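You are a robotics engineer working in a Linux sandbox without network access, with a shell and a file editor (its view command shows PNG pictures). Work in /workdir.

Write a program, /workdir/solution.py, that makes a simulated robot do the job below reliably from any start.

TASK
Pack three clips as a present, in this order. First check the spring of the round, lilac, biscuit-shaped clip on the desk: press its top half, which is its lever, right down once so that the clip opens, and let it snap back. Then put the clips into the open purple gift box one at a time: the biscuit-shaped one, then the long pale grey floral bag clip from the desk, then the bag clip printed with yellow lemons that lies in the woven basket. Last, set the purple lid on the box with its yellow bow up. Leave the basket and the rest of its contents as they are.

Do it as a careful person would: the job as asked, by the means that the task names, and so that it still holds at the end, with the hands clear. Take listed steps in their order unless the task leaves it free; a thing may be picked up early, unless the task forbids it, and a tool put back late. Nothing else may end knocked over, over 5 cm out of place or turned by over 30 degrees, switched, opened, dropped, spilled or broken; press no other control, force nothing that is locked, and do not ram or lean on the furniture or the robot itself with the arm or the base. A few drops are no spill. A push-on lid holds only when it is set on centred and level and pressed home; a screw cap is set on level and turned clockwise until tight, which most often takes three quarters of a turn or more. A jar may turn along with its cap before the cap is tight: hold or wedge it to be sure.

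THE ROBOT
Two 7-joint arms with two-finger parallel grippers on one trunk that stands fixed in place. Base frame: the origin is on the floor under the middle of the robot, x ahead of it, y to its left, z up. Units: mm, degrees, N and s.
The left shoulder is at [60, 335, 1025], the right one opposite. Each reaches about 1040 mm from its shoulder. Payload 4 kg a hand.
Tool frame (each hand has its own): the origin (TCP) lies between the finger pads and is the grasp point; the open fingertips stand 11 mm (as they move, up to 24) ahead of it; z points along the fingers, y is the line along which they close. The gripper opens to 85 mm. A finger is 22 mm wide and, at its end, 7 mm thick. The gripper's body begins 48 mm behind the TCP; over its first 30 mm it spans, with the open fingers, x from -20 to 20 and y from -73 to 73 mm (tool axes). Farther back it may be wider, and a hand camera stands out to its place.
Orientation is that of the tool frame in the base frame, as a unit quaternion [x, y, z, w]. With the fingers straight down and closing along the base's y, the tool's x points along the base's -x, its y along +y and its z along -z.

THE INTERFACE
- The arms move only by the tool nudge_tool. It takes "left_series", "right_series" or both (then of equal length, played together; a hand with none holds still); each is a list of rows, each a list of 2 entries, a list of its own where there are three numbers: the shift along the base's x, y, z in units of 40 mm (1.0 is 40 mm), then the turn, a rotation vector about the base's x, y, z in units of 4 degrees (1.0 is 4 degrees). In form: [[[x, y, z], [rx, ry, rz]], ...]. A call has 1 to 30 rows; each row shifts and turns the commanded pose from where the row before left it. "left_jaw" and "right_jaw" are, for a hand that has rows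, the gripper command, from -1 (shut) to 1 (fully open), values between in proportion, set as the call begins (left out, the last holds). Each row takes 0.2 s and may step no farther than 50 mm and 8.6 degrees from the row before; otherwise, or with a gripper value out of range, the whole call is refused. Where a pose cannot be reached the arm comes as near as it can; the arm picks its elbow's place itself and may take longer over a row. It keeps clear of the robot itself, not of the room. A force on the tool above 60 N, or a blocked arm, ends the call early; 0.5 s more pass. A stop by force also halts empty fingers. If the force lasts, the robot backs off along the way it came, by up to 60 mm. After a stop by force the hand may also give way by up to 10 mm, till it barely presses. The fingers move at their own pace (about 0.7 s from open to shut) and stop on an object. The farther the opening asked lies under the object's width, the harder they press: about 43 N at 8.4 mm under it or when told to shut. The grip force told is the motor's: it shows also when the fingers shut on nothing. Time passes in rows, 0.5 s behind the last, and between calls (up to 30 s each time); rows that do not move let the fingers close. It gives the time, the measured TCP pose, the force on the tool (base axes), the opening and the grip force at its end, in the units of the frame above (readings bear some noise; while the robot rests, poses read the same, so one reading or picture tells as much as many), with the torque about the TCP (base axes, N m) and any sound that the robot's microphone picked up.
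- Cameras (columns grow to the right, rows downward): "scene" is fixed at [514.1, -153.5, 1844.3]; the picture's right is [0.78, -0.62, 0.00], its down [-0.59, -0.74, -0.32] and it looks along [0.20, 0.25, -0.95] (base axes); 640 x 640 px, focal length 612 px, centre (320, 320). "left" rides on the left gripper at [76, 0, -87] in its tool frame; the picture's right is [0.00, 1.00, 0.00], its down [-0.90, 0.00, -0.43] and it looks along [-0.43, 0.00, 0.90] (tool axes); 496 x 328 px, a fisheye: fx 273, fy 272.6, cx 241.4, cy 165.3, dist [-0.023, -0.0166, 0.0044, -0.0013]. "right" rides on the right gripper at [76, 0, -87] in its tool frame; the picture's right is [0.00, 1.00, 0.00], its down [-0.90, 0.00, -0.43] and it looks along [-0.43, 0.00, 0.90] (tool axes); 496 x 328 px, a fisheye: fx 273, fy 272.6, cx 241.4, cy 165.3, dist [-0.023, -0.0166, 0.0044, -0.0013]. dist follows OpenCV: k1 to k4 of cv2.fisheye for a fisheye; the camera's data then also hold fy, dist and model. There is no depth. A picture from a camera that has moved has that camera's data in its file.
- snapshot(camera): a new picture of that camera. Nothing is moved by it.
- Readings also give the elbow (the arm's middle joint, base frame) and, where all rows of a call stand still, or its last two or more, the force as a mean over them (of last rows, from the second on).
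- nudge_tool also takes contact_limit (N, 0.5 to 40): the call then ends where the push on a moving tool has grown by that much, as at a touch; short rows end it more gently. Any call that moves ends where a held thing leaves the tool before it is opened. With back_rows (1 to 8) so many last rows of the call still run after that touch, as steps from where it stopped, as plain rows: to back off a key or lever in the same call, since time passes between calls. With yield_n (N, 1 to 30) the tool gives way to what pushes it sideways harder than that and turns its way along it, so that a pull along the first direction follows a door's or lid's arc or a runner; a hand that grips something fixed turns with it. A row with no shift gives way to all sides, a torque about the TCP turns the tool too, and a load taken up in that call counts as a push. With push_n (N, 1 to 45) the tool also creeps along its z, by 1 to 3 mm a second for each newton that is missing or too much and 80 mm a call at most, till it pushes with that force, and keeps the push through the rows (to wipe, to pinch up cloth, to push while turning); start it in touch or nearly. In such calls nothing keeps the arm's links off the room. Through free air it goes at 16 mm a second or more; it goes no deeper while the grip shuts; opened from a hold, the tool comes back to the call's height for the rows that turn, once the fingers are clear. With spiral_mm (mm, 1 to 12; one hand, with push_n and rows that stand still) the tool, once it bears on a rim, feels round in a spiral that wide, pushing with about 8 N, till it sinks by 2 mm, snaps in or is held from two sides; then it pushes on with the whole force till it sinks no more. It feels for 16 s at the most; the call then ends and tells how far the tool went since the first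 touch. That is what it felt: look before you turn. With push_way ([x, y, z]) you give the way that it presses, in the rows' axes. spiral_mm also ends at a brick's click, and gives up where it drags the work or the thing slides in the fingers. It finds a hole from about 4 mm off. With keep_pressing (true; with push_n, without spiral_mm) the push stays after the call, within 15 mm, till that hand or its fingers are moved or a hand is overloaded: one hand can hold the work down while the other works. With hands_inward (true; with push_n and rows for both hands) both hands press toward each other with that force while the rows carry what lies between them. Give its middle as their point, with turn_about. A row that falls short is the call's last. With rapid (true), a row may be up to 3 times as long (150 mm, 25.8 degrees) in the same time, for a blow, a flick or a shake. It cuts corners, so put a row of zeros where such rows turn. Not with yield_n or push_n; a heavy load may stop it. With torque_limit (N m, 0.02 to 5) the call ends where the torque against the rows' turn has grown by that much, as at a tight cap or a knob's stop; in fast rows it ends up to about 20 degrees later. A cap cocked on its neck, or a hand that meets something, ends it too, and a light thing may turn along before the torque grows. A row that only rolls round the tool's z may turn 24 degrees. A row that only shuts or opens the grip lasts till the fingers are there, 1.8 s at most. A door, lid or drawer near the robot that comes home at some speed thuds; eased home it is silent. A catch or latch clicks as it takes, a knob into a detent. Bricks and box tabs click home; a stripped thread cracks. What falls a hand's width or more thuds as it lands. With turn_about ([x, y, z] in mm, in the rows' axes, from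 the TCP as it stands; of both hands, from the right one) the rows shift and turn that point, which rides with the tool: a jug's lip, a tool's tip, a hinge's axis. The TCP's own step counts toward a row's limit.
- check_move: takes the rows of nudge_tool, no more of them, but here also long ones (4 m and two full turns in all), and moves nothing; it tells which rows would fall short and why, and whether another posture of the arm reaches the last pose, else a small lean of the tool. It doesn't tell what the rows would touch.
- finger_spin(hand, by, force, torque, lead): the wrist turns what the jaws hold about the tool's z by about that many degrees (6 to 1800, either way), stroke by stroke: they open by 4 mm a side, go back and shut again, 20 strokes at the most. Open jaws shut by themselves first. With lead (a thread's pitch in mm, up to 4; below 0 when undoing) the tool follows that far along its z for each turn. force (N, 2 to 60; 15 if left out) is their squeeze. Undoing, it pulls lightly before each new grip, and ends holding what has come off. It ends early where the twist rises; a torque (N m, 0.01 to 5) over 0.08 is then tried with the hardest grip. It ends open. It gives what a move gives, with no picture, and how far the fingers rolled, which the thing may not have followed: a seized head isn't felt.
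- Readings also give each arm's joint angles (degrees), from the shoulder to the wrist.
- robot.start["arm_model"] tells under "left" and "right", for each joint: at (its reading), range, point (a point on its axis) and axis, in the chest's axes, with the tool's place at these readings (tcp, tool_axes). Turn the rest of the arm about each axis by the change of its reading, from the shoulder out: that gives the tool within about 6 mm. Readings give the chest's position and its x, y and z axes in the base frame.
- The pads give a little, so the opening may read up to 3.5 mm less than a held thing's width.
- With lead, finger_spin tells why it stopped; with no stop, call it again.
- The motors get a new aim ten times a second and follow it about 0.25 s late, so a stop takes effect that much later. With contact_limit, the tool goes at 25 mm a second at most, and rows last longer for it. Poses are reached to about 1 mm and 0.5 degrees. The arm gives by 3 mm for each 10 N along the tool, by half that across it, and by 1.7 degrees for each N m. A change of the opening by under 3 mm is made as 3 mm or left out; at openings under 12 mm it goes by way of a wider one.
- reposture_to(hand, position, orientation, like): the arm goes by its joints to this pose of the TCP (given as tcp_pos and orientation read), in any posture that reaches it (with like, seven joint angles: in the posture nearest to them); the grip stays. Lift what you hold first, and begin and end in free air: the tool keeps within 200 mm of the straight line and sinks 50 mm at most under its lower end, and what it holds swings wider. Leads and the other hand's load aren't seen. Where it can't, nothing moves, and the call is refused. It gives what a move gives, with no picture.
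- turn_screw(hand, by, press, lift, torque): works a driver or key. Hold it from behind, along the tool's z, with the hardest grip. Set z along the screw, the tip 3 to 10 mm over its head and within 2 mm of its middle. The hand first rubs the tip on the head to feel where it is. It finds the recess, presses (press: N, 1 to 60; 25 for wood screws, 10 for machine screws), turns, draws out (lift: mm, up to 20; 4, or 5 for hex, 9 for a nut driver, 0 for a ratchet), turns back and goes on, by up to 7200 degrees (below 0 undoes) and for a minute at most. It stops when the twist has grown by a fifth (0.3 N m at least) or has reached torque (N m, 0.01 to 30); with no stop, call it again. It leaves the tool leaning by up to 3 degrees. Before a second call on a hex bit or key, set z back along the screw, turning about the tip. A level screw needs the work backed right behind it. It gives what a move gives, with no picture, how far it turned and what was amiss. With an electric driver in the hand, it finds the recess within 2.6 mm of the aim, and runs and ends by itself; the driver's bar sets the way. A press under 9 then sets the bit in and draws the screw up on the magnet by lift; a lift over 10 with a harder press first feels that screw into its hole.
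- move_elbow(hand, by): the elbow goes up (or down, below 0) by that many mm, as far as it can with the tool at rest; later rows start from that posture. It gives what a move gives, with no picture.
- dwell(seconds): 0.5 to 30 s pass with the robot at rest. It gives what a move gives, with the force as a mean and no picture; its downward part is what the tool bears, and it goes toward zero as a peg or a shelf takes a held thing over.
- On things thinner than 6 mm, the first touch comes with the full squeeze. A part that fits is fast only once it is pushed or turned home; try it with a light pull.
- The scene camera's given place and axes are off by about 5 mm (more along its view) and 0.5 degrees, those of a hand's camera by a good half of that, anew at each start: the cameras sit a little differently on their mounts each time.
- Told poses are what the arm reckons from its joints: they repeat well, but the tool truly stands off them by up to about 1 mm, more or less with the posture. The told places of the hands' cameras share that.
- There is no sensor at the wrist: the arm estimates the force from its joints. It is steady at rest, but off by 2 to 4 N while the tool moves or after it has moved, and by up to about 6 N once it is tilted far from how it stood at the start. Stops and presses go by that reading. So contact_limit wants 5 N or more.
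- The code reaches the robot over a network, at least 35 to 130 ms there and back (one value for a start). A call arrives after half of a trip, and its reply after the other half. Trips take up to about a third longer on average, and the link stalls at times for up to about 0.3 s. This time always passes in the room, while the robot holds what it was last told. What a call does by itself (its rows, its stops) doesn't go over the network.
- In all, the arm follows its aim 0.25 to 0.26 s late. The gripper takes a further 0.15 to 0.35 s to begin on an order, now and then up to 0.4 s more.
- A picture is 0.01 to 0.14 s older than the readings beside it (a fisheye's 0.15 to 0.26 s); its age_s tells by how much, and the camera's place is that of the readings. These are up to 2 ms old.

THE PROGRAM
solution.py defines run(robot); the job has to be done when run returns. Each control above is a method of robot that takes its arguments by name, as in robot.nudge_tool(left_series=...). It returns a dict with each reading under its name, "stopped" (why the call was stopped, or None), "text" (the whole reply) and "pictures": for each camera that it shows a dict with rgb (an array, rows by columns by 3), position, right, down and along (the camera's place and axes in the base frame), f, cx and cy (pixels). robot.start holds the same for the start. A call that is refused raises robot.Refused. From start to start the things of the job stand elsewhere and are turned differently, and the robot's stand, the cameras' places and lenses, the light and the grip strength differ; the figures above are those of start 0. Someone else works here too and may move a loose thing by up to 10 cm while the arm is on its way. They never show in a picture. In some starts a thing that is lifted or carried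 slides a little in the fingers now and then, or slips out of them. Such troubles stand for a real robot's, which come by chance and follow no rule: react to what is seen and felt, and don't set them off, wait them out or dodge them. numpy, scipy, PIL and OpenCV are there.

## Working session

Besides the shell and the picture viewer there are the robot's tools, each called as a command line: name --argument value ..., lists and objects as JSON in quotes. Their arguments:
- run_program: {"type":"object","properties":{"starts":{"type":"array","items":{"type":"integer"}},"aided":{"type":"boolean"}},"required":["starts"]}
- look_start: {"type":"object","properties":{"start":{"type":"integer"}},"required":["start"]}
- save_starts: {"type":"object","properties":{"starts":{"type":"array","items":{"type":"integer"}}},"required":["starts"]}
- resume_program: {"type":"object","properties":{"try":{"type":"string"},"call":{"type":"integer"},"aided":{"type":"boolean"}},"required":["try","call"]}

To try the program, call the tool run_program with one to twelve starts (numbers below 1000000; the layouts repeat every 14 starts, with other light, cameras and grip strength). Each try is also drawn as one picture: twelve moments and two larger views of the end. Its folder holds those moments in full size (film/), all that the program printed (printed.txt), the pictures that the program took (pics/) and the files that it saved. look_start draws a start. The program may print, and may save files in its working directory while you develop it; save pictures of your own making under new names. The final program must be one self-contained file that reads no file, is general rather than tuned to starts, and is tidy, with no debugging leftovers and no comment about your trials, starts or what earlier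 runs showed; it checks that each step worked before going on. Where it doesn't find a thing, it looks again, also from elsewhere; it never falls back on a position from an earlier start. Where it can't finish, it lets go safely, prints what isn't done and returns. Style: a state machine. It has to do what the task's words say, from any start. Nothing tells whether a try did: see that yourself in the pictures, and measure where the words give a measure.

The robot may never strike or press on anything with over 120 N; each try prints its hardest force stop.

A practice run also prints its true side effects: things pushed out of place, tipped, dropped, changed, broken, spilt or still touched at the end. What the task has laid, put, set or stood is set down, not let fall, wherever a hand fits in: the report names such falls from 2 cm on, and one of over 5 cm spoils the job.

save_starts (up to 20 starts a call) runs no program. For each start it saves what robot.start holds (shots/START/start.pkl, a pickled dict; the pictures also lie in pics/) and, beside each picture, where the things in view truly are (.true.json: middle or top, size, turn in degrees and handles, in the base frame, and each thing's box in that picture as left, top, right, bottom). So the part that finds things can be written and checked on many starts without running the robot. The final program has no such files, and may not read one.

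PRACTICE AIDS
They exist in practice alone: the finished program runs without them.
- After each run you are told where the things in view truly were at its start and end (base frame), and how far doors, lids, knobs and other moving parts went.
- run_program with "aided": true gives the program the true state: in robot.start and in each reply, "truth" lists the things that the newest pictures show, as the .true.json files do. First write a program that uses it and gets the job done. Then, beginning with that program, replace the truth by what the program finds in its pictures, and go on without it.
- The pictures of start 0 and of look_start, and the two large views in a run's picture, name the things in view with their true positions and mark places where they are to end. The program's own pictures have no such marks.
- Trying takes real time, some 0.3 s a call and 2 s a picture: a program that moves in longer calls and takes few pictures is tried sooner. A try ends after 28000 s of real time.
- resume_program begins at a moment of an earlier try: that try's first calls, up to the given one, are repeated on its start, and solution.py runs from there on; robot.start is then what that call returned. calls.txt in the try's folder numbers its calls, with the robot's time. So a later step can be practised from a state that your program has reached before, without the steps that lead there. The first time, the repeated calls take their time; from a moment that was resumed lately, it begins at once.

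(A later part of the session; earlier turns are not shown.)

```bash
cd /workdir && cat src/c_plan.py src/d_arms.py
```

```text
# ---------------------------------------------------------------- planning

# A pitched hand reaches toward the box's corners, which leaves room for the next clip.
BEST_PITCH = {BISCUIT: 30, GREY: 22, LEMON: 15, LID: 0}


@dataclass
class Grasp:
    hand: str
    tool: Pose      # where the fingers close
    width: float    # of the thing between the pads
    gap: float      # opening on the way down
    held: Pose      # the thing in the tool frame, once the pads have squared it up
    cost: float


@dataclass
class Placement:
    tool: Pose
    cost: float


def rest_on(tips, axes, floor):
    """TCP heights at which the lowest of the tips is at the floor's height."""
    return floor - (tips @ np.swapaxes(axes, -1, -2))[..., 2].min(-1)


def grasp_styles(name):
    """Ways to take a thing: (place along it, hand's heading to it, twist, width, gap, cost)."""
    if name == LID:
        return [(0, heading + BOW_SKEW, 0, KNOT_WIDTH, 44, 0) for heading in (0, 180)]
    if name == BISCUIT:
        return [(0, heading + off, 0, 40, 54, abs(off) * 0.06)
                for heading in (0, 180) for off in range(-60, 61, 15)]
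    spots = [(19, twist, 34, 0) for twist in (-22, -11, 0, 11, 22)]
    spots += [(along, twist, width, cost) for twist in (-11, 0, 11)
              for along, width, cost in ((6, 33, 1), (-10, 28, 3), (-24, 27, 7))]
    across = [(along, heading, twist, width, width + 10 + abs(twist) * 0.15, cost + abs(twist) * 0.2)
              for along, twist, width, cost in spots for heading in (0, 180)]
    return across + [(0, heading, 0, 75, FULL_GAP, 30) for heading in (90, -90)]


def plan_grasps(name, pose, others, hands=HANDS):
    """Reachable grasps of a thing that keep the hand off the others, the best first."""
    pitch, roll = grid(np.arange(-30, 41, 5), np.arange(-24, 25, 2))
    floor = pose.at[2] + (LID_HEIGHT + 2.5 if name == LID else 1.8)
    grasps = []
    for along, heading, twist, width, gap, style_cost in grasp_styles(name):
        axes = tool_axes(pose.yaw + heading + twist, pitch, roll)
        tips = gripper_hull(width)[:8]
        height = rest_on(tips, axes, floor)
        bite = fingertip(width) - (9 if name == LID else 4)
        at = pose.apply([along, 0, 0])[0] - bite * axes[..., 2]
        at[:, 2] = height
        tool = Pose(at, axes)
        higher_tip = tool.apply(tips)[:, :4, 2].reshape(-1, 2, 2).min(1).max(1) - pose.at[2]
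        top = BOW_TOP - 4 if name == LID else clip_top(name, -30 if width > 70 else along)
        overlap = top - higher_tip
        room = least_clearance(tool.apply(gripper_hull(gap + 1)), others)
        cost = (style_cost + np.abs(roll) * 0.8 + np.abs(pitch - BEST_PITCH[name]) * 0.1
                + np.maximum(7 - overlap, 0) * 2 + np.maximum(14 - room, 0) ** 2 * 0.15)
        for hand in hands:
            usable = in_reach(hand, tool) & (room > 3) & (overlap > 2.5)
            for value in np.unique(pitch[usable]):
                best = np.argmin(np.where(usable & (pitch == value), cost, np.inf))
                # The pads square a clip up, but hardly by its round end.
                yields = twist - (np.clip(twist, -13, 13) if along > 10 else 0)
                gripped = pose.nudged([along, 0, 0, 0, 0, yields]).nudged([-along, 0, 0, 0, 0, 0])
                held = tool[best].inverse() @ gripped
                grasps.append(Grasp(hand, tool[best], width, gap, held, float(cost[best])))
    return sorted(grasps, key=lambda grasp: grasp.cost)


def levelled(held):
    """Tool axes at which a held thing lies level with its x along the base's."""
    return held.axes.T


def plan_stowing(name, hand, held, width, box, packed):
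    """The pose inside the box from which a clip drops least and lies most to one side."""
    hull = gripper_hull(min(width + 7, FULL_GAP))
    tips = gripper_hull(width)[:8]
    underside = held.apply(clip_underside(name))
    square = -split_lean(levelled(held))[0] + box.yaw + 45
    quarter, off, tip, cant = grid([0, 90, 180, 270], [-8, 0, 8], [-14, -7, 0, 7, 14], [-8, 0, 8])
    heading = direction(box.yaw + 45 + quarter + off)
    sideways = np.cross(UP, heading)
    axes = (turn(cant[:, None] * heading - tip[:, None] * sideways)
            @ turn_z(square + quarter + off) @ levelled(held))
    forward, aside = grid(np.arange(-12, 13, 4), np.arange(-9, 10, 3))
    floor, rim = box.at[2] + BOX_FLOOR, box.at[2] + BOX_HEIGHT
    best = None
    for index, orientation in enumerate(axes):
        low = np.vstack([underside, tips, hull[:8]]) @ orientation.T
        height = floor + 1.5 - low[:, 2].min()
        at_rim = orientation[:, 2] * (rim - height) / orientation[2, 2]
        at = box.at - at_rim + np.outer(forward, heading[index]) + np.outer(aside, sideways[index])
        at[:, 2] = height
        points = at[:, None] + low
        under = np.full(points.shape[:2], floor)
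        for other, pose in packed.items():
            under = np.maximum(under, height_over(other, pose, points, 3.0) + 1)
        at[:, 2] += (under + 1.5 - points[..., 2]).max(1)
        tool = Pose(at, np.broadcast_to(orientation, (len(at), 3, 3)))
        local = box.local(tool.apply(np.vstack([hull, underside])))
        inside = BOX_INNER - np.abs(local[..., :2]).max(-1)
        room = above_and_beside(inside, local[..., 2] - BOX_HEIGHT).min(1)
        middle = (tool @ held).at
        stacked = (under[:, :len(underside)] > floor).mean(1)
        central = np.maximum(1 - np.linalg.norm(local[:, len(hull):, :2], axis=-1) / 60, 0)
        in_the_way = central @ clip_top(name, clip_underside(name)[:, 0]) / len(underside)
        cost = ((middle[:, 2] - floor) * 0.6 + np.maximum(middle[:, 2] - floor - 14, 0) * 2
                + stacked * 20 + np.maximum(9 - room, 0) ** 2 * 0.5
                + in_the_way * (2.5 if len(packed) < 2 else 0))
        cost[~in_reach(hand, tool) | (room < 3)] = np.inf
        choice = np.argmin(cost)
        if cost[choice] < (best.cost if best else np.inf):
            best = Placement(tool[choice], float(cost[choice]))
    return best


def plan_capping(hand, held, box):
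    """The tool pose that seats a held lid on the box."""
    seated = box.at + UP * (BOX_HEIGHT + 2 - LID_HEIGHT)
    best = None
    for quarter in (0, 90, 180, 270):
        tool = Pose(seated, turn_z(box.yaw + quarter)) @ held.inverse()
        if in_reach(hand, tool) and in_reach(hand, tool.shifted(UP * (LID_HEIGHT + 8))):
            heading, lean = split_lean(tool.axes)
            swing = abs(wrap(heading - bearing(tool.at - SHOULDER[hand])))
            cost = swing * 0.02 + np.linalg.norm(lean) * 0.3
            if best is None or cost < best.cost:
                best = Placement(tool, float(cost))
    return best


def plan_transfer(name, pose, others, box, packed):
    """The grasp that serves both picking a thing up and putting it in or on the box."""
    grasps = plan_grasps(name, pose, others)
    best, best_cost, tried = None, np.inf, set()
    for grasp in grasps:
        kind = (grasp.hand, *np.round(grasp.held.axes[2] * 8))
        if name != LID and (kind in tried or len(tried) >= 14):
            continue
        tried.add(kind)
        if name == LID:
            placement = plan_capping(grasp.hand, grasp.held, box)
        else:
            placement = plan_stowing(name, grasp.hand, grasp.held, grasp.width, box, packed)
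        if placement and grasp.cost + placement.cost < best_cost:
            best, best_cost = grasp, grasp.cost + placement.cost
    return best or (grasps[0] if grasps else None)


def plan_press(pose, others):
    """Hand and tool pose at which shut fingertips lie on the biscuit's lever when it is down."""
    heading, off, pitch, roll = grid([90, -90, 0, 180], [-20, 0, 20], np.arange(-20, 21, 4),
                                     np.arange(-20, 21, 4))
    axes = tool_axes(pose.yaw + heading + off, pitch, roll)
    tips = gripper_hull(0)[:8]
    reach_in = np.abs((tips - fingertip(0) * UP) @ np.swapaxes(axes, 1, 2) @ pose.axes[:, 0]).max(1)
    at = pose.at + np.outer(10.5 + reach_in, pose.axes[:, 0]) - fingertip(0) * axes[..., 2]
    at[:, 2] = pose.at[2] + 9.5 + fingertip(0) * -axes[:, 2, 2]
    tool = Pose(at, axes)
    room = least_clearance(tool.apply(gripper_hull(0)), others)
    outward_lean = np.degrees(axes[..., 2] @ pose.axes[:, 0])
    cost = (np.hypot(pitch, roll) * 0.5 + np.maximum(outward_lean, 0) * 0.3 + np.abs(off) * 0.1
            + (heading % 180 == 0) * 3 + np.maximum(16 - room, 0) ** 2 * 0.15)
    costs = np.array([np.where(in_reach(hand, tool) & (room > 3), cost, np.inf) for hand in HANDS])
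    hand, best = np.unravel_index(np.argmin(costs), costs.shape)
    return (HANDS[hand], tool[best]) if np.isfinite(costs.min()) else None


def plan_view(hand, now, eye, target, wanted_swing=None):
    """A tool pose, clear above all things, that puts the camera near `eye` facing `target`."""
    heading, pitch, roll, rise = grid(np.arange(0, 360, 15), np.arange(-30, 46, 7.5),
                                      np.arange(-30, 31, 10), [0, 25, 50])
    axes = tool_axes(heading, pitch, roll)
    eyes = eye + np.outer(rise, UP)
    tool = Pose(eyes - axes @ CAMERA_AT, axes)
    sight = ((target - eyes)[:, None] @ axes @ CAMERA_AXES)[:, 0]
    across = np.degrees(np.arctan2(sight[:, 0], sight[:, 2]))
    down = np.degrees(np.arctan2(sight[:, 1], sight[:, 2]))
    lowest = tool.at[:, 2] + (axes[:, 2] @ gripper_hull(FULL_GAP).T).min(1)
    radial = bearing(tool.at - SHOULDER[hand])
    swing = wrap(heading - radial)
    cost = np.abs(across) * 0.6 + np.abs(down + 8) + rise * 0.4
    if wanted_swing is None:
        cost += np.abs(swing - wrap(split_lean(now.axes)[0] - radial)) * 0.06
    else:
        cost += np.abs(swing - wanted_swing) * 0.5
    usable = (in_reach(hand, tool) & (lowest > CLEAR_Z) & (np.abs(across) < 30)
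              & (down > -24) & (down < 12))
    best = np.argmin(np.where(usable, cost, np.inf))
    return Placement(tool[best], float(cost[best])) if usable[best] else None


# ---------------------------------------------------------------- motion

class Setback(Exception):
    """A step did not go as planned, and may be tried again."""


class Arms:
    """Moves the two hands along paths that stay in reach, and keeps their latest readings."""

    def __init__(self, robot):
        self.robot = robot
        self.reading = robot.start

    def pose(self, hand):
        axes = Rotation.from_quat(self.reading[hand + '_orientation']).as_matrix()
        return Pose(np.array(self.reading[hand + '_tcp_pos'], float), axes)

    def gap(self, hand):
        return float(self.reading[hand + '_finger_gap'])

    def squeeze(self, hand):
        return float(self.reading[hand + '_grasp_force'])

    def upward_force(self, hand):
        return float(self.reading[hand + '_contact_force'][2])

    def path(self, hand, goals):
        """Poses a row apart through the goals; the wrist never turns through its limit."""
        start = self.pose(hand)
        joint = self.reading[hand + '_joint angles'][6] * (-1 if hand == 'left' else 1)

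        def coordinates(pose, near):
            heading, lean = split_lean(pose.axes)
            radial = bearing(pose.at - SHOULDER[hand])
            return np.r_[pose.at, lean, radial + near + wrap(heading - radial - near)]

        poses, here = [start], coordinates(start, joint)
        for goal in goals:
            there = coordinates(goal, 0)
            count = math.ceil(max(np.linalg.norm((there - here)[:3]) / ROW_MM,
                                  np.linalg.norm((there - here)[3:]) / ROW_DEGREES, 1))
            for point in np.linspace(here, there, count + 1)[1:]:
                axes = turn(point[3:6]) @ tool_axes(point[6])
                poses.append(lean_into_reach(hand, Pose(point[:3], axes)))
            here = there
        return poses

    @staticmethod
    def rows(poses):
        rows = []
        for before, after in zip(poses, poses[1:]):
            shift, swing = after.at - before.at, rotation_vector(after.axes @ before.axes.T)
            count = math.ceil(max(np.linalg.norm(shift) / 49, np.linalg.norm(swing) / 8.5, 1))
            rows += [[(shift / count / 40).tolist(), (swing / count / 4).tolist()]] * count
        return rows

    def send(self, series, gaps=None, rest=1, **options):
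        """Plays rows for one or both hands; gives the reason if the robot ended them early."""
        still = [[0.0] * 3, [0.0] * 3]
        length = max(map(len, series.values())) + rest
        series = {hand: rows + [still] * (length - len(rows)) for hand, rows in series.items()}
        for hand, gap in (gaps or {}).items():
            options[hand + '_jaw'] = float(np.clip(2 * gap / FULL_GAP - 1, -1, 1))
        for first in range(0, length, ROWS_PER_CALL):
            part = {hand + '_series': rows[first:first + ROWS_PER_CALL]
                    for hand, rows in series.items()}
            self.reading = self.robot.nudge_tool(**part, **options)
            if self.reading['stopped']:
                return str(self.reading['stopped'])
        return None

    def move(self, hand, *goals, gap=None):
        """Goes through free air."""
        poses = self.path(hand, goals)
        stop = self.send({hand: self.rows(poses)}, None if gap is None else {hand: gap})
        if stop:
            raise Setback(f'the {hand} hand was stopped: {stop}')
        if np.linalg.norm(self.pose(hand).at - poses[-1].at) > 3:
            self.send({hand: self.rows([self.pose(hand), poses[-1]])})
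        if np.linalg.norm(self.pose(hand).at - poses[-1].at) > 8:
            raise Setback(f'the {hand} hand fell short')

    def waypoints(self, hand, goal, height):
        """Straight up, across above all things, and straight down to the goal."""
        start = self.pose(hand)
        points = [start.at_height(height)] if start.at[2] < height - 3 else []
        if goal.at[2] < height - 3:
            points.append(goal.at_height(height))
        return points + [goal]

    def travel(self, hand, goal, gap=None, height=TRAVEL_Z):
        self.move(hand, *self.waypoints(hand, goal, height), gap=gap)

    def rise(self, hand, height=TRAVEL_Z):
        if self.pose(hand).at[2] < height - 3:
            self.move(hand, self.pose(hand).at_height(height))

    def feel_to(self, hand, goal, limit=TOUCH):
        """Goes slowly until the goal or a touch; gives the height that is left."""
        stop = self.send({hand: self.rows(self.path(hand, [goal]))}, contact_limit=limit)
        left = float(self.pose(hand).at[2] - goal.at[2])
        return left, stop

    def shift(self, hand, by, rest=1, **options):
        """Moves the aim by a vector, also while the hand bears on something."""
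        start = self.pose(hand)
        return self.send({hand: self.rows([start, start.shifted(by)])}, rest=rest, **options)

    def settle(self, hand, goal, tolerance=0.8, tries=4):
        """Trims the pose in free air until it is read at the goal."""
        for _ in range(tries):
            now = self.pose(hand)
            off = np.linalg.norm(rotation_vector(goal.axes @ now.axes.T))
            if np.linalg.norm(now.at - goal.at) < tolerance and off < tolerance * 0.6:
                return
            self.send({hand: self.rows([now, goal])})

    def set_gap(self, hand, gap):
        self.send({hand: []}, {hand: gap}, rest=6)

    def park(self, *hands):
        """Takes empty hands out of each other's way and out of the scene camera's view."""
        series = {}
        for hand in hands:
            place = Pose(SHOULDER[hand] * [0, 1.25, 0] + [400, 0, 1030], tool_axes(0.0))
            if np.linalg.norm(self.pose(hand).at - place.at) > 20:
                series[hand] = self.rows(self.path(hand, self.waypoints(hand, place, TRAVEL_Z)))
        if series and self.send(series):
            raise Setback('a hand was stopped on the way back')

        for hand in hands:
            self.straighten(hand)

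    def straighten(self, hand):
        """Gives a parked arm its usual posture, far from the ends of its joints."""
        if np.abs(np.subtract(self.reading[hand + '_joint angles'], PARKED_JOINTS)).max() > 45:
            try:
                self.reading = self.robot.reposture_to(
                    hand=hand, position=self.reading[hand + '_tcp_pos'],
                    orientation=self.reading[hand + '_orientation'], like=PARKED_JOINTS)
            except self.robot.Refused as refusal:
                print(f'The {hand} arm keeps its posture: {refusal}')
```

```bash
cd /workdir && cat src/e_vision.py
```

```text
# ---------------------------------------------------------------- vision

# Cues weigh the relative steps of red, green and blue across an edge, inside against outside.
LIGHT = np.array([1.0, 1.0, 1.0]) / 3
PURPLE = np.array([0.3, -1.0, 0.7])
COOL = np.array([-1.0, 0.55, 0.45])
DARK_LEVEL = 10.0


@dataclass(eq=False)
class Edge:
    """A line on a thing, in the thing's frame, with the colour step that shows it."""
    points: np.ndarray
    normals: np.ndarray
    cue: np.ndarray
    facing: int = 0     # seen only while its side faces the camera (1) or is turned away (-1)


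def polyline(corners, step, cue, height, facing=0):
    """An edge through corners that run anticlockwise round the inside."""
    corners = np.asarray(corners, float)
    along = np.r_[0, np.cumsum(np.linalg.norm(np.diff(corners, axis=0), axis=1))]
    marks = np.linspace(0, along[-1], round(along[-1] / step) + 1)
    ends = np.c_[np.interp(marks, along, corners[:, 0]), np.interp(marks, along, corners[:, 1])]
    middles, runs = (ends[1:] + ends[:-1]) / 2, np.diff(ends, axis=0)
    points = np.c_[middles, height(middles[:, 0]) if callable(height) else [height] * len(runs)]
    return Edge(points, direction(bearing(runs) - 90), cue, facing)


def lines(segments, *style):
    parts = [polyline(segment, *style) for segment in segments]
    return replace(parts[0], points=np.vstack([part.points for part in parts]),
                   normals=np.vstack([part.normals for part in parts]))


def square(half, corner):
    side = np.array([(half, corner - half, 0), (half, half - corner, 0)])
    return [(side @ turn_z(angle).T)[:, :2] for angle in (0, 90, 180, 270)]


def circle(radius):
    return radius * direction(np.arange(0, 361, 5.0))[:, :2]


def mirrored(half):
    """A closed outline from its half on the +y side, given from -x to +x."""
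    return np.vstack([half[::-1], half[1:] * [1, -1]])


def bag_clip(outline_cue, hole_cue):
    hole = np.array([(9.5, 0), (13, 2.6), (18, 5.2), (23, 6.3), (27, 5), (29.5, 2.5), (30, 0)])
    return [polyline(mirrored(CLIP_SIDE), 3, outline_cue, lambda x: clip_top(GREY, x) - 2),
            polyline(mirrored(hole), 3, hole_cue, lambda x: clip_top(GREY, x) - 3)]


RIBBON = [[(side * RIBBON_HALF, side * near), (side * RIBBON_HALF, side * far)]
          for side in (1, -1) for near, far in ((-63, -16), (16, 63))]
EDGES = {
    BOX: [lines(square(64.1, 3), 4, 1.5 * LIGHT - 4 * PURPLE, BOX_HEIGHT)],
    LID: [lines(square(68.0, 8), 4, 3 * PURPLE, LID_HEIGHT - 1, -1),
          lines(RIBBON, 4, -2.5 * PURPLE, LID_HEIGHT),
          lines(square(LID_HALF, 8), 4, 3 * PURPLE, 0.5, 1)],
    BISCUIT: [polyline(circle(19.8), 2.5, 2.5 * LIGHT + 4 * PURPLE,
                       lambda x: clip_top(BISCUIT, x) - 1)],
    GREY: bag_clip(3 * LIGHT + 4 * COOL, -3 * LIGHT),
    LEMON: bag_clip(8 * COOL, -3 * LIGHT),
    BASKET: [polyline(circle(BASKET_RADIUS), 12, -6 * COOL + LIGHT, BASKET_RIM - 12)],
}
SYMMETRY = {BOX: 90, LID: 180}
MAP_CELL = {BOX: 3.0, LID: 3.0, BASKET: 6.0, BISCUIT: 1.5, GREY: 1.5, LEMON: 1.5}
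MOUNT_ERROR = (2.0, 2.0, 3.5, 0.2, 0.2, 0.25)


class Mount:
    """What is known about how far a camera sits off its told place."""

    def __init__(self):
        self.offset = np.zeros(6)
        self.information = np.diag(1 / np.square(MOUNT_ERROR))


class View:
    """A picture with its camera."""

    def __init__(self, picture, mount):
        axes = np.column_stack([picture['right'], picture['down'], picture['along']])
        self.told = Pose(np.array(picture['position'], float), Rotation.from_matrix(axes).as_matrix())
        self.mount = mount
        self.focal = np.array([picture['f'], picture.get('fy', picture['f'])], float)
        self.centre = np.array([picture['cx'], picture['cy']], float)
        self.lens = picture['dist'] if picture.get('model') == 'fisheye' else None
        self.rgb = cv2.GaussianBlur(picture['rgb'].astype(np.float32), (0, 0), 0.6) + DARK_LEVEL
        self.free = np.zeros(self.rgb.shape[:2], np.uint8)
        self.free[3:-3, 3:-3] = 1

    @property
    def camera(self):
        return self.told.nudged(self.mount.offset)

    def project(self, points, camera=None):
        local = (camera or self.camera).local(points)
        if self.lens is None:
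            return self.centre + self.focal * local[..., :2] / np.maximum(local[..., 2:], 1)
        radius = np.linalg.norm(local[..., :2], axis=-1, keepdims=True) + 1e-9
        angle = np.minimum(np.arctan2(radius, local[..., 2:]), 1.4)
        bent = angle * np.polyval([*self.lens[::-1], 1], angle ** 2)
        return self.centre + self.focal * local[..., :2] * bent / radius

    def sample(self, image, pixels):
        flat = pixels.reshape(len(pixels), -1, 2).astype(np.float32)
        values = cv2.remap(image, flat[..., 0], flat[..., 1], cv2.INTER_LINEAR,
                           borderMode=cv2.BORDER_CONSTANT if image is self.free
                           else cv2.BORDER_REPLICATE)
        return values.reshape(pixels.shape[:-1] + image.shape[2:])

    def hide(self, points, margin=4):
        """Leaves out what lies behind the hull of the points."""
        hull = cv2.convexHull(np.round(self.project(points)).astype(np.int32))
        cv2.fillConvexPoly(self.free, hull, 0)
        cv2.polylines(self.free, [hull], True, 0, 2 * margin)

    def hide_fingers(self, tool, gap):
        half, tip = gap / 2, fingertip(gap)
        pad = [(FINGER_HALF, y, z) for y in (half, half + FINGER_THICK) for z in (tip, tip - 38)]
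        back = [(7, half + FINGER_THICK + 7, tip - 20), (7, half + 25, tip - 40), (7, half, tip - 40)]
        link = [(19, half - 3, tip - 40), (19, half + 22, tip - 38), (19, 8, -82), (19, 40, -82)]
        crank = [(14, half + 10, tip - 38), (14, half + 30, tip - 42),
                 (14, 66 + gap * 0.1, -62 - gap * 0.3), (14, 40, -90)]
        for part in (pad, pad[2:] + back, link, crank):
            for side in (1, -1):
                corners = np.array(part, float) * [1, side, 1]
                self.hide(tool.apply(np.vstack([corners, corners * [-1, 1, 1]])))


@dataclass(eq=False)
class Sighting:
    pose: Pose
    score: float    # how clearly the edges show, up to 1
    seen: float     # the share of the edges that was in view


def trace(view, camera, edges, pose, reach):
    """Finds each visible edge point in the picture, within `reach` pixels along its normal."""
    points = pose.apply(np.vstack([edge.points for edge in edges]))
    normals = np.vstack([edge.normals for edge in edges]) @ pose.axes.T
    counts = [len(edge.points) for edge in edges]
    cues = np.repeat([edge.cue for edge in edges], counts, axis=0)
    facing = np.repeat([edge.facing for edge in edges], counts)
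    toward = camera.at - points
    turned = (toward * normals).sum(1) / np.linalg.norm(toward, axis=1)
    shown = (facing == 0) | (facing * turned > 0.02)
    pixels = view.project(points, camera)
    slopes = np.stack([view.project(points + step, camera) - pixels for step in np.eye(3)], -1)
    tangent = np.einsum('nij,nj->ni', slopes, np.cross(pose.axes[:, 2], normals))
    tangent /= np.linalg.norm(tangent, axis=1, keepdims=True) + 1e-9
    across = tangent[:, ::-1] * [1, -1]
    across *= np.sign(np.einsum('ni,nij,nj->n', across, slopes, normals))[:, None]
    offsets = np.arange(-reach - 2, reach + 2.1, 0.5)
    spots = pixels[:, None] + offsets[:, None] * across[:, None]
    profile = sum(view.sample(view.rgb, spots + side * tangent[:, None]) for side in (-1, 0, 1))
    steps = (profile[:, :-6] - profile[:, 6:]) / profile.mean(1, keepdims=True)
    response = np.einsum('ntc,nc->nt', steps, cues) * view.sample(view.free, spots[:, 3:-3])
    offsets, index = offsets[3:-3], np.arange(len(points))
    peak = 1 + np.argmax((response * (1 - 0.4 * (offsets / reach) ** 2))[:, 1:-1], axis=1)
    before, top, after = (response[index, peak + k] for k in (-1, 0, 1))
    fraction = np.clip((after - before) / np.maximum(2 * top - before - after, 1e-6) / 2, -1, 1)
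    usable = shown & (view.sample(view.free, pixels[:, None])[:, 0] > 0)
    strength = np.tanh(np.maximum(top, 0))
    gradient = np.einsum('ni,nij->nj', across, slopes)
    found = (points, gradient, offsets[peak] + fraction / 2, strength)
    return [values[usable] for values in found], usable.sum() / max(shown.sum(), 1)


def leverage(frame, points, gradient):
    """How the edge points move in the picture as a frame is nudged."""
    torque = np.cross(points - frame.at, gradient) * math.pi / 180
    return np.hstack([gradient @ frame.axes, torque @ frame.axes])


# How far a pose may leave its first guess: x, y and z, then the turns about them.
LYING = (30, 30, 0.3, 0.1, 0.1, 30)
ARM_ERROR = (0.5, 0.5, 0.5, 0.08, 0.08, 0.08)


def fit(name, pose, views, freedom=LYING, reaches=(9, 6, 4, 3, 2, 2), calibrate=False):
    """Moves a thing's edges onto those in the views, and with `calibrate` the camera too."""
    mount = views[0].mount
    spread = np.r_[freedom, [1e-3] * 6, ARM_ERROR * len(views)]
    prior = np.diag(1 / spread ** 2)
    if calibrate:
        prior[6:12, 6:12] = mount.information
    state = np.zeros((2 + len(views), 6))
    for reach in reaches:
        moved = pose.nudged(state[0])
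        matrix, pull = prior.copy(), -prior @ state.ravel()
        evidence, shares = [], []
        for index, view in enumerate(views):
            camera = view.camera.nudged(state[1] + state[2 + index])
            (points, gradient, miss, strength), share = trace(view, camera, EDGES[name], moved, reach)
            rows = np.zeros((len(points),) + state.shape)
            rows[:, 0] = leverage(moved, points, gradient)
            rows[:, 1] = rows[:, 2 + index] = -leverage(camera, points, gradient)
            rows = rows.reshape(len(points), state.size)
            weight = strength ** 2 / (1 + (miss / (0.4 * reach)) ** 2)
            matrix += rows.T @ (rows * weight[:, None])
            pull += rows.T @ (weight * miss)
            evidence += list(strength * np.exp(-(miss / 1.5) ** 2 / 2))
            shares.append(share)
        state += np.linalg.solve(matrix, pull).reshape(state.shape)
    sighting = Sighting(pose.nudged(state[0]), float(np.mean(evidence or [0])), max(shares))
    if calibrate and sighting.score > 0.5:
        mount.offset = mount.offset + state[1]
        mount.information = np.linalg.inv(np.linalg.inv(matrix)[6:12, 6:12])
    return sighting


def edge_map(view, edge, xs, ys, floor):
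    """An edge's cue as a field of saturating gradients, seen from straight above."""
    plane = np.stack(np.broadcast_arrays(xs, ys[:, None], floor + edge.points[:, 2].mean()), -1)
    pixels = view.project(plane)
    rgb = cv2.GaussianBlur(view.sample(view.rgb, pixels), (0, 0), 1.0)
    level = cv2.GaussianBlur(rgb, (0, 0), 2.0)
    field = np.stack([(np.gradient(rgb, axis=axis) / level) @ (-3 * edge.cue) for axis in (1, 0)], -1)
    size = np.linalg.norm(field, axis=-1, keepdims=True)
    return (field * view.sample(view.free, pixels)[..., None] / (size + 0.5)).astype(np.float32)


def search(name, view, area, floor=DESK_Z, count=5):
    """The level poses within an area at which a thing's edges match best."""
    cell, edges = MAP_CELL[name], [edge for edge in EDGES[name] if edge.facing <= 0]
    radius = max(np.linalg.norm(edge.points[:, :2], axis=1).max() for edge in edges)
    rim = math.ceil(radius / cell) + 1
    xs, ys = (np.arange(low - rim * cell, high + (rim + 1) * cell, cell) for low, high in area)
    field = np.dstack([edge_map(view, edge, xs, ys, floor) for edge in edges])
    yaws = [0] if name in (BISCUIT, BASKET) else np.arange(0, SYMMETRY.get(name, 360), 360 / rim / 2)
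    best = np.full((len(ys) - 2 * rim, len(xs) - 2 * rim), -1, np.float32)
    best_yaw = np.zeros_like(best)
    for yaw in yaws:
        axes, kernel = turn_z(float(yaw)), np.zeros((2 * rim + 1,) * 2 + (len(edges), 2), np.float32)
        for index, edge in enumerate(edges):
            x, y, _ = np.round(edge.points @ axes.T / cell).astype(int).T + rim
            np.add.at(kernel, (y, x, index), (edge.normals @ axes.T)[:, :2])
        kernel = kernel.reshape(2 * rim + 1, 2 * rim + 1, -1) / sum(len(e.points) for e in edges)
        match = cv2.matchTemplate(field, kernel, cv2.TM_CCORR)
        best_yaw[match > best] = yaw
        best = np.maximum(best, match)
    found = []
    for _ in range(count):
        _, score, _, (x, y) = cv2.minMaxLoc(best)
        if score < 0.1:
            break
        found.append(Sighting(Pose.flat(xs[x + rim], ys[y + rim], floor, best_yaw[y, x]), score, 1))
        cv2.circle(best, (x, y), rim // 2, -1, -1)
    return found
```

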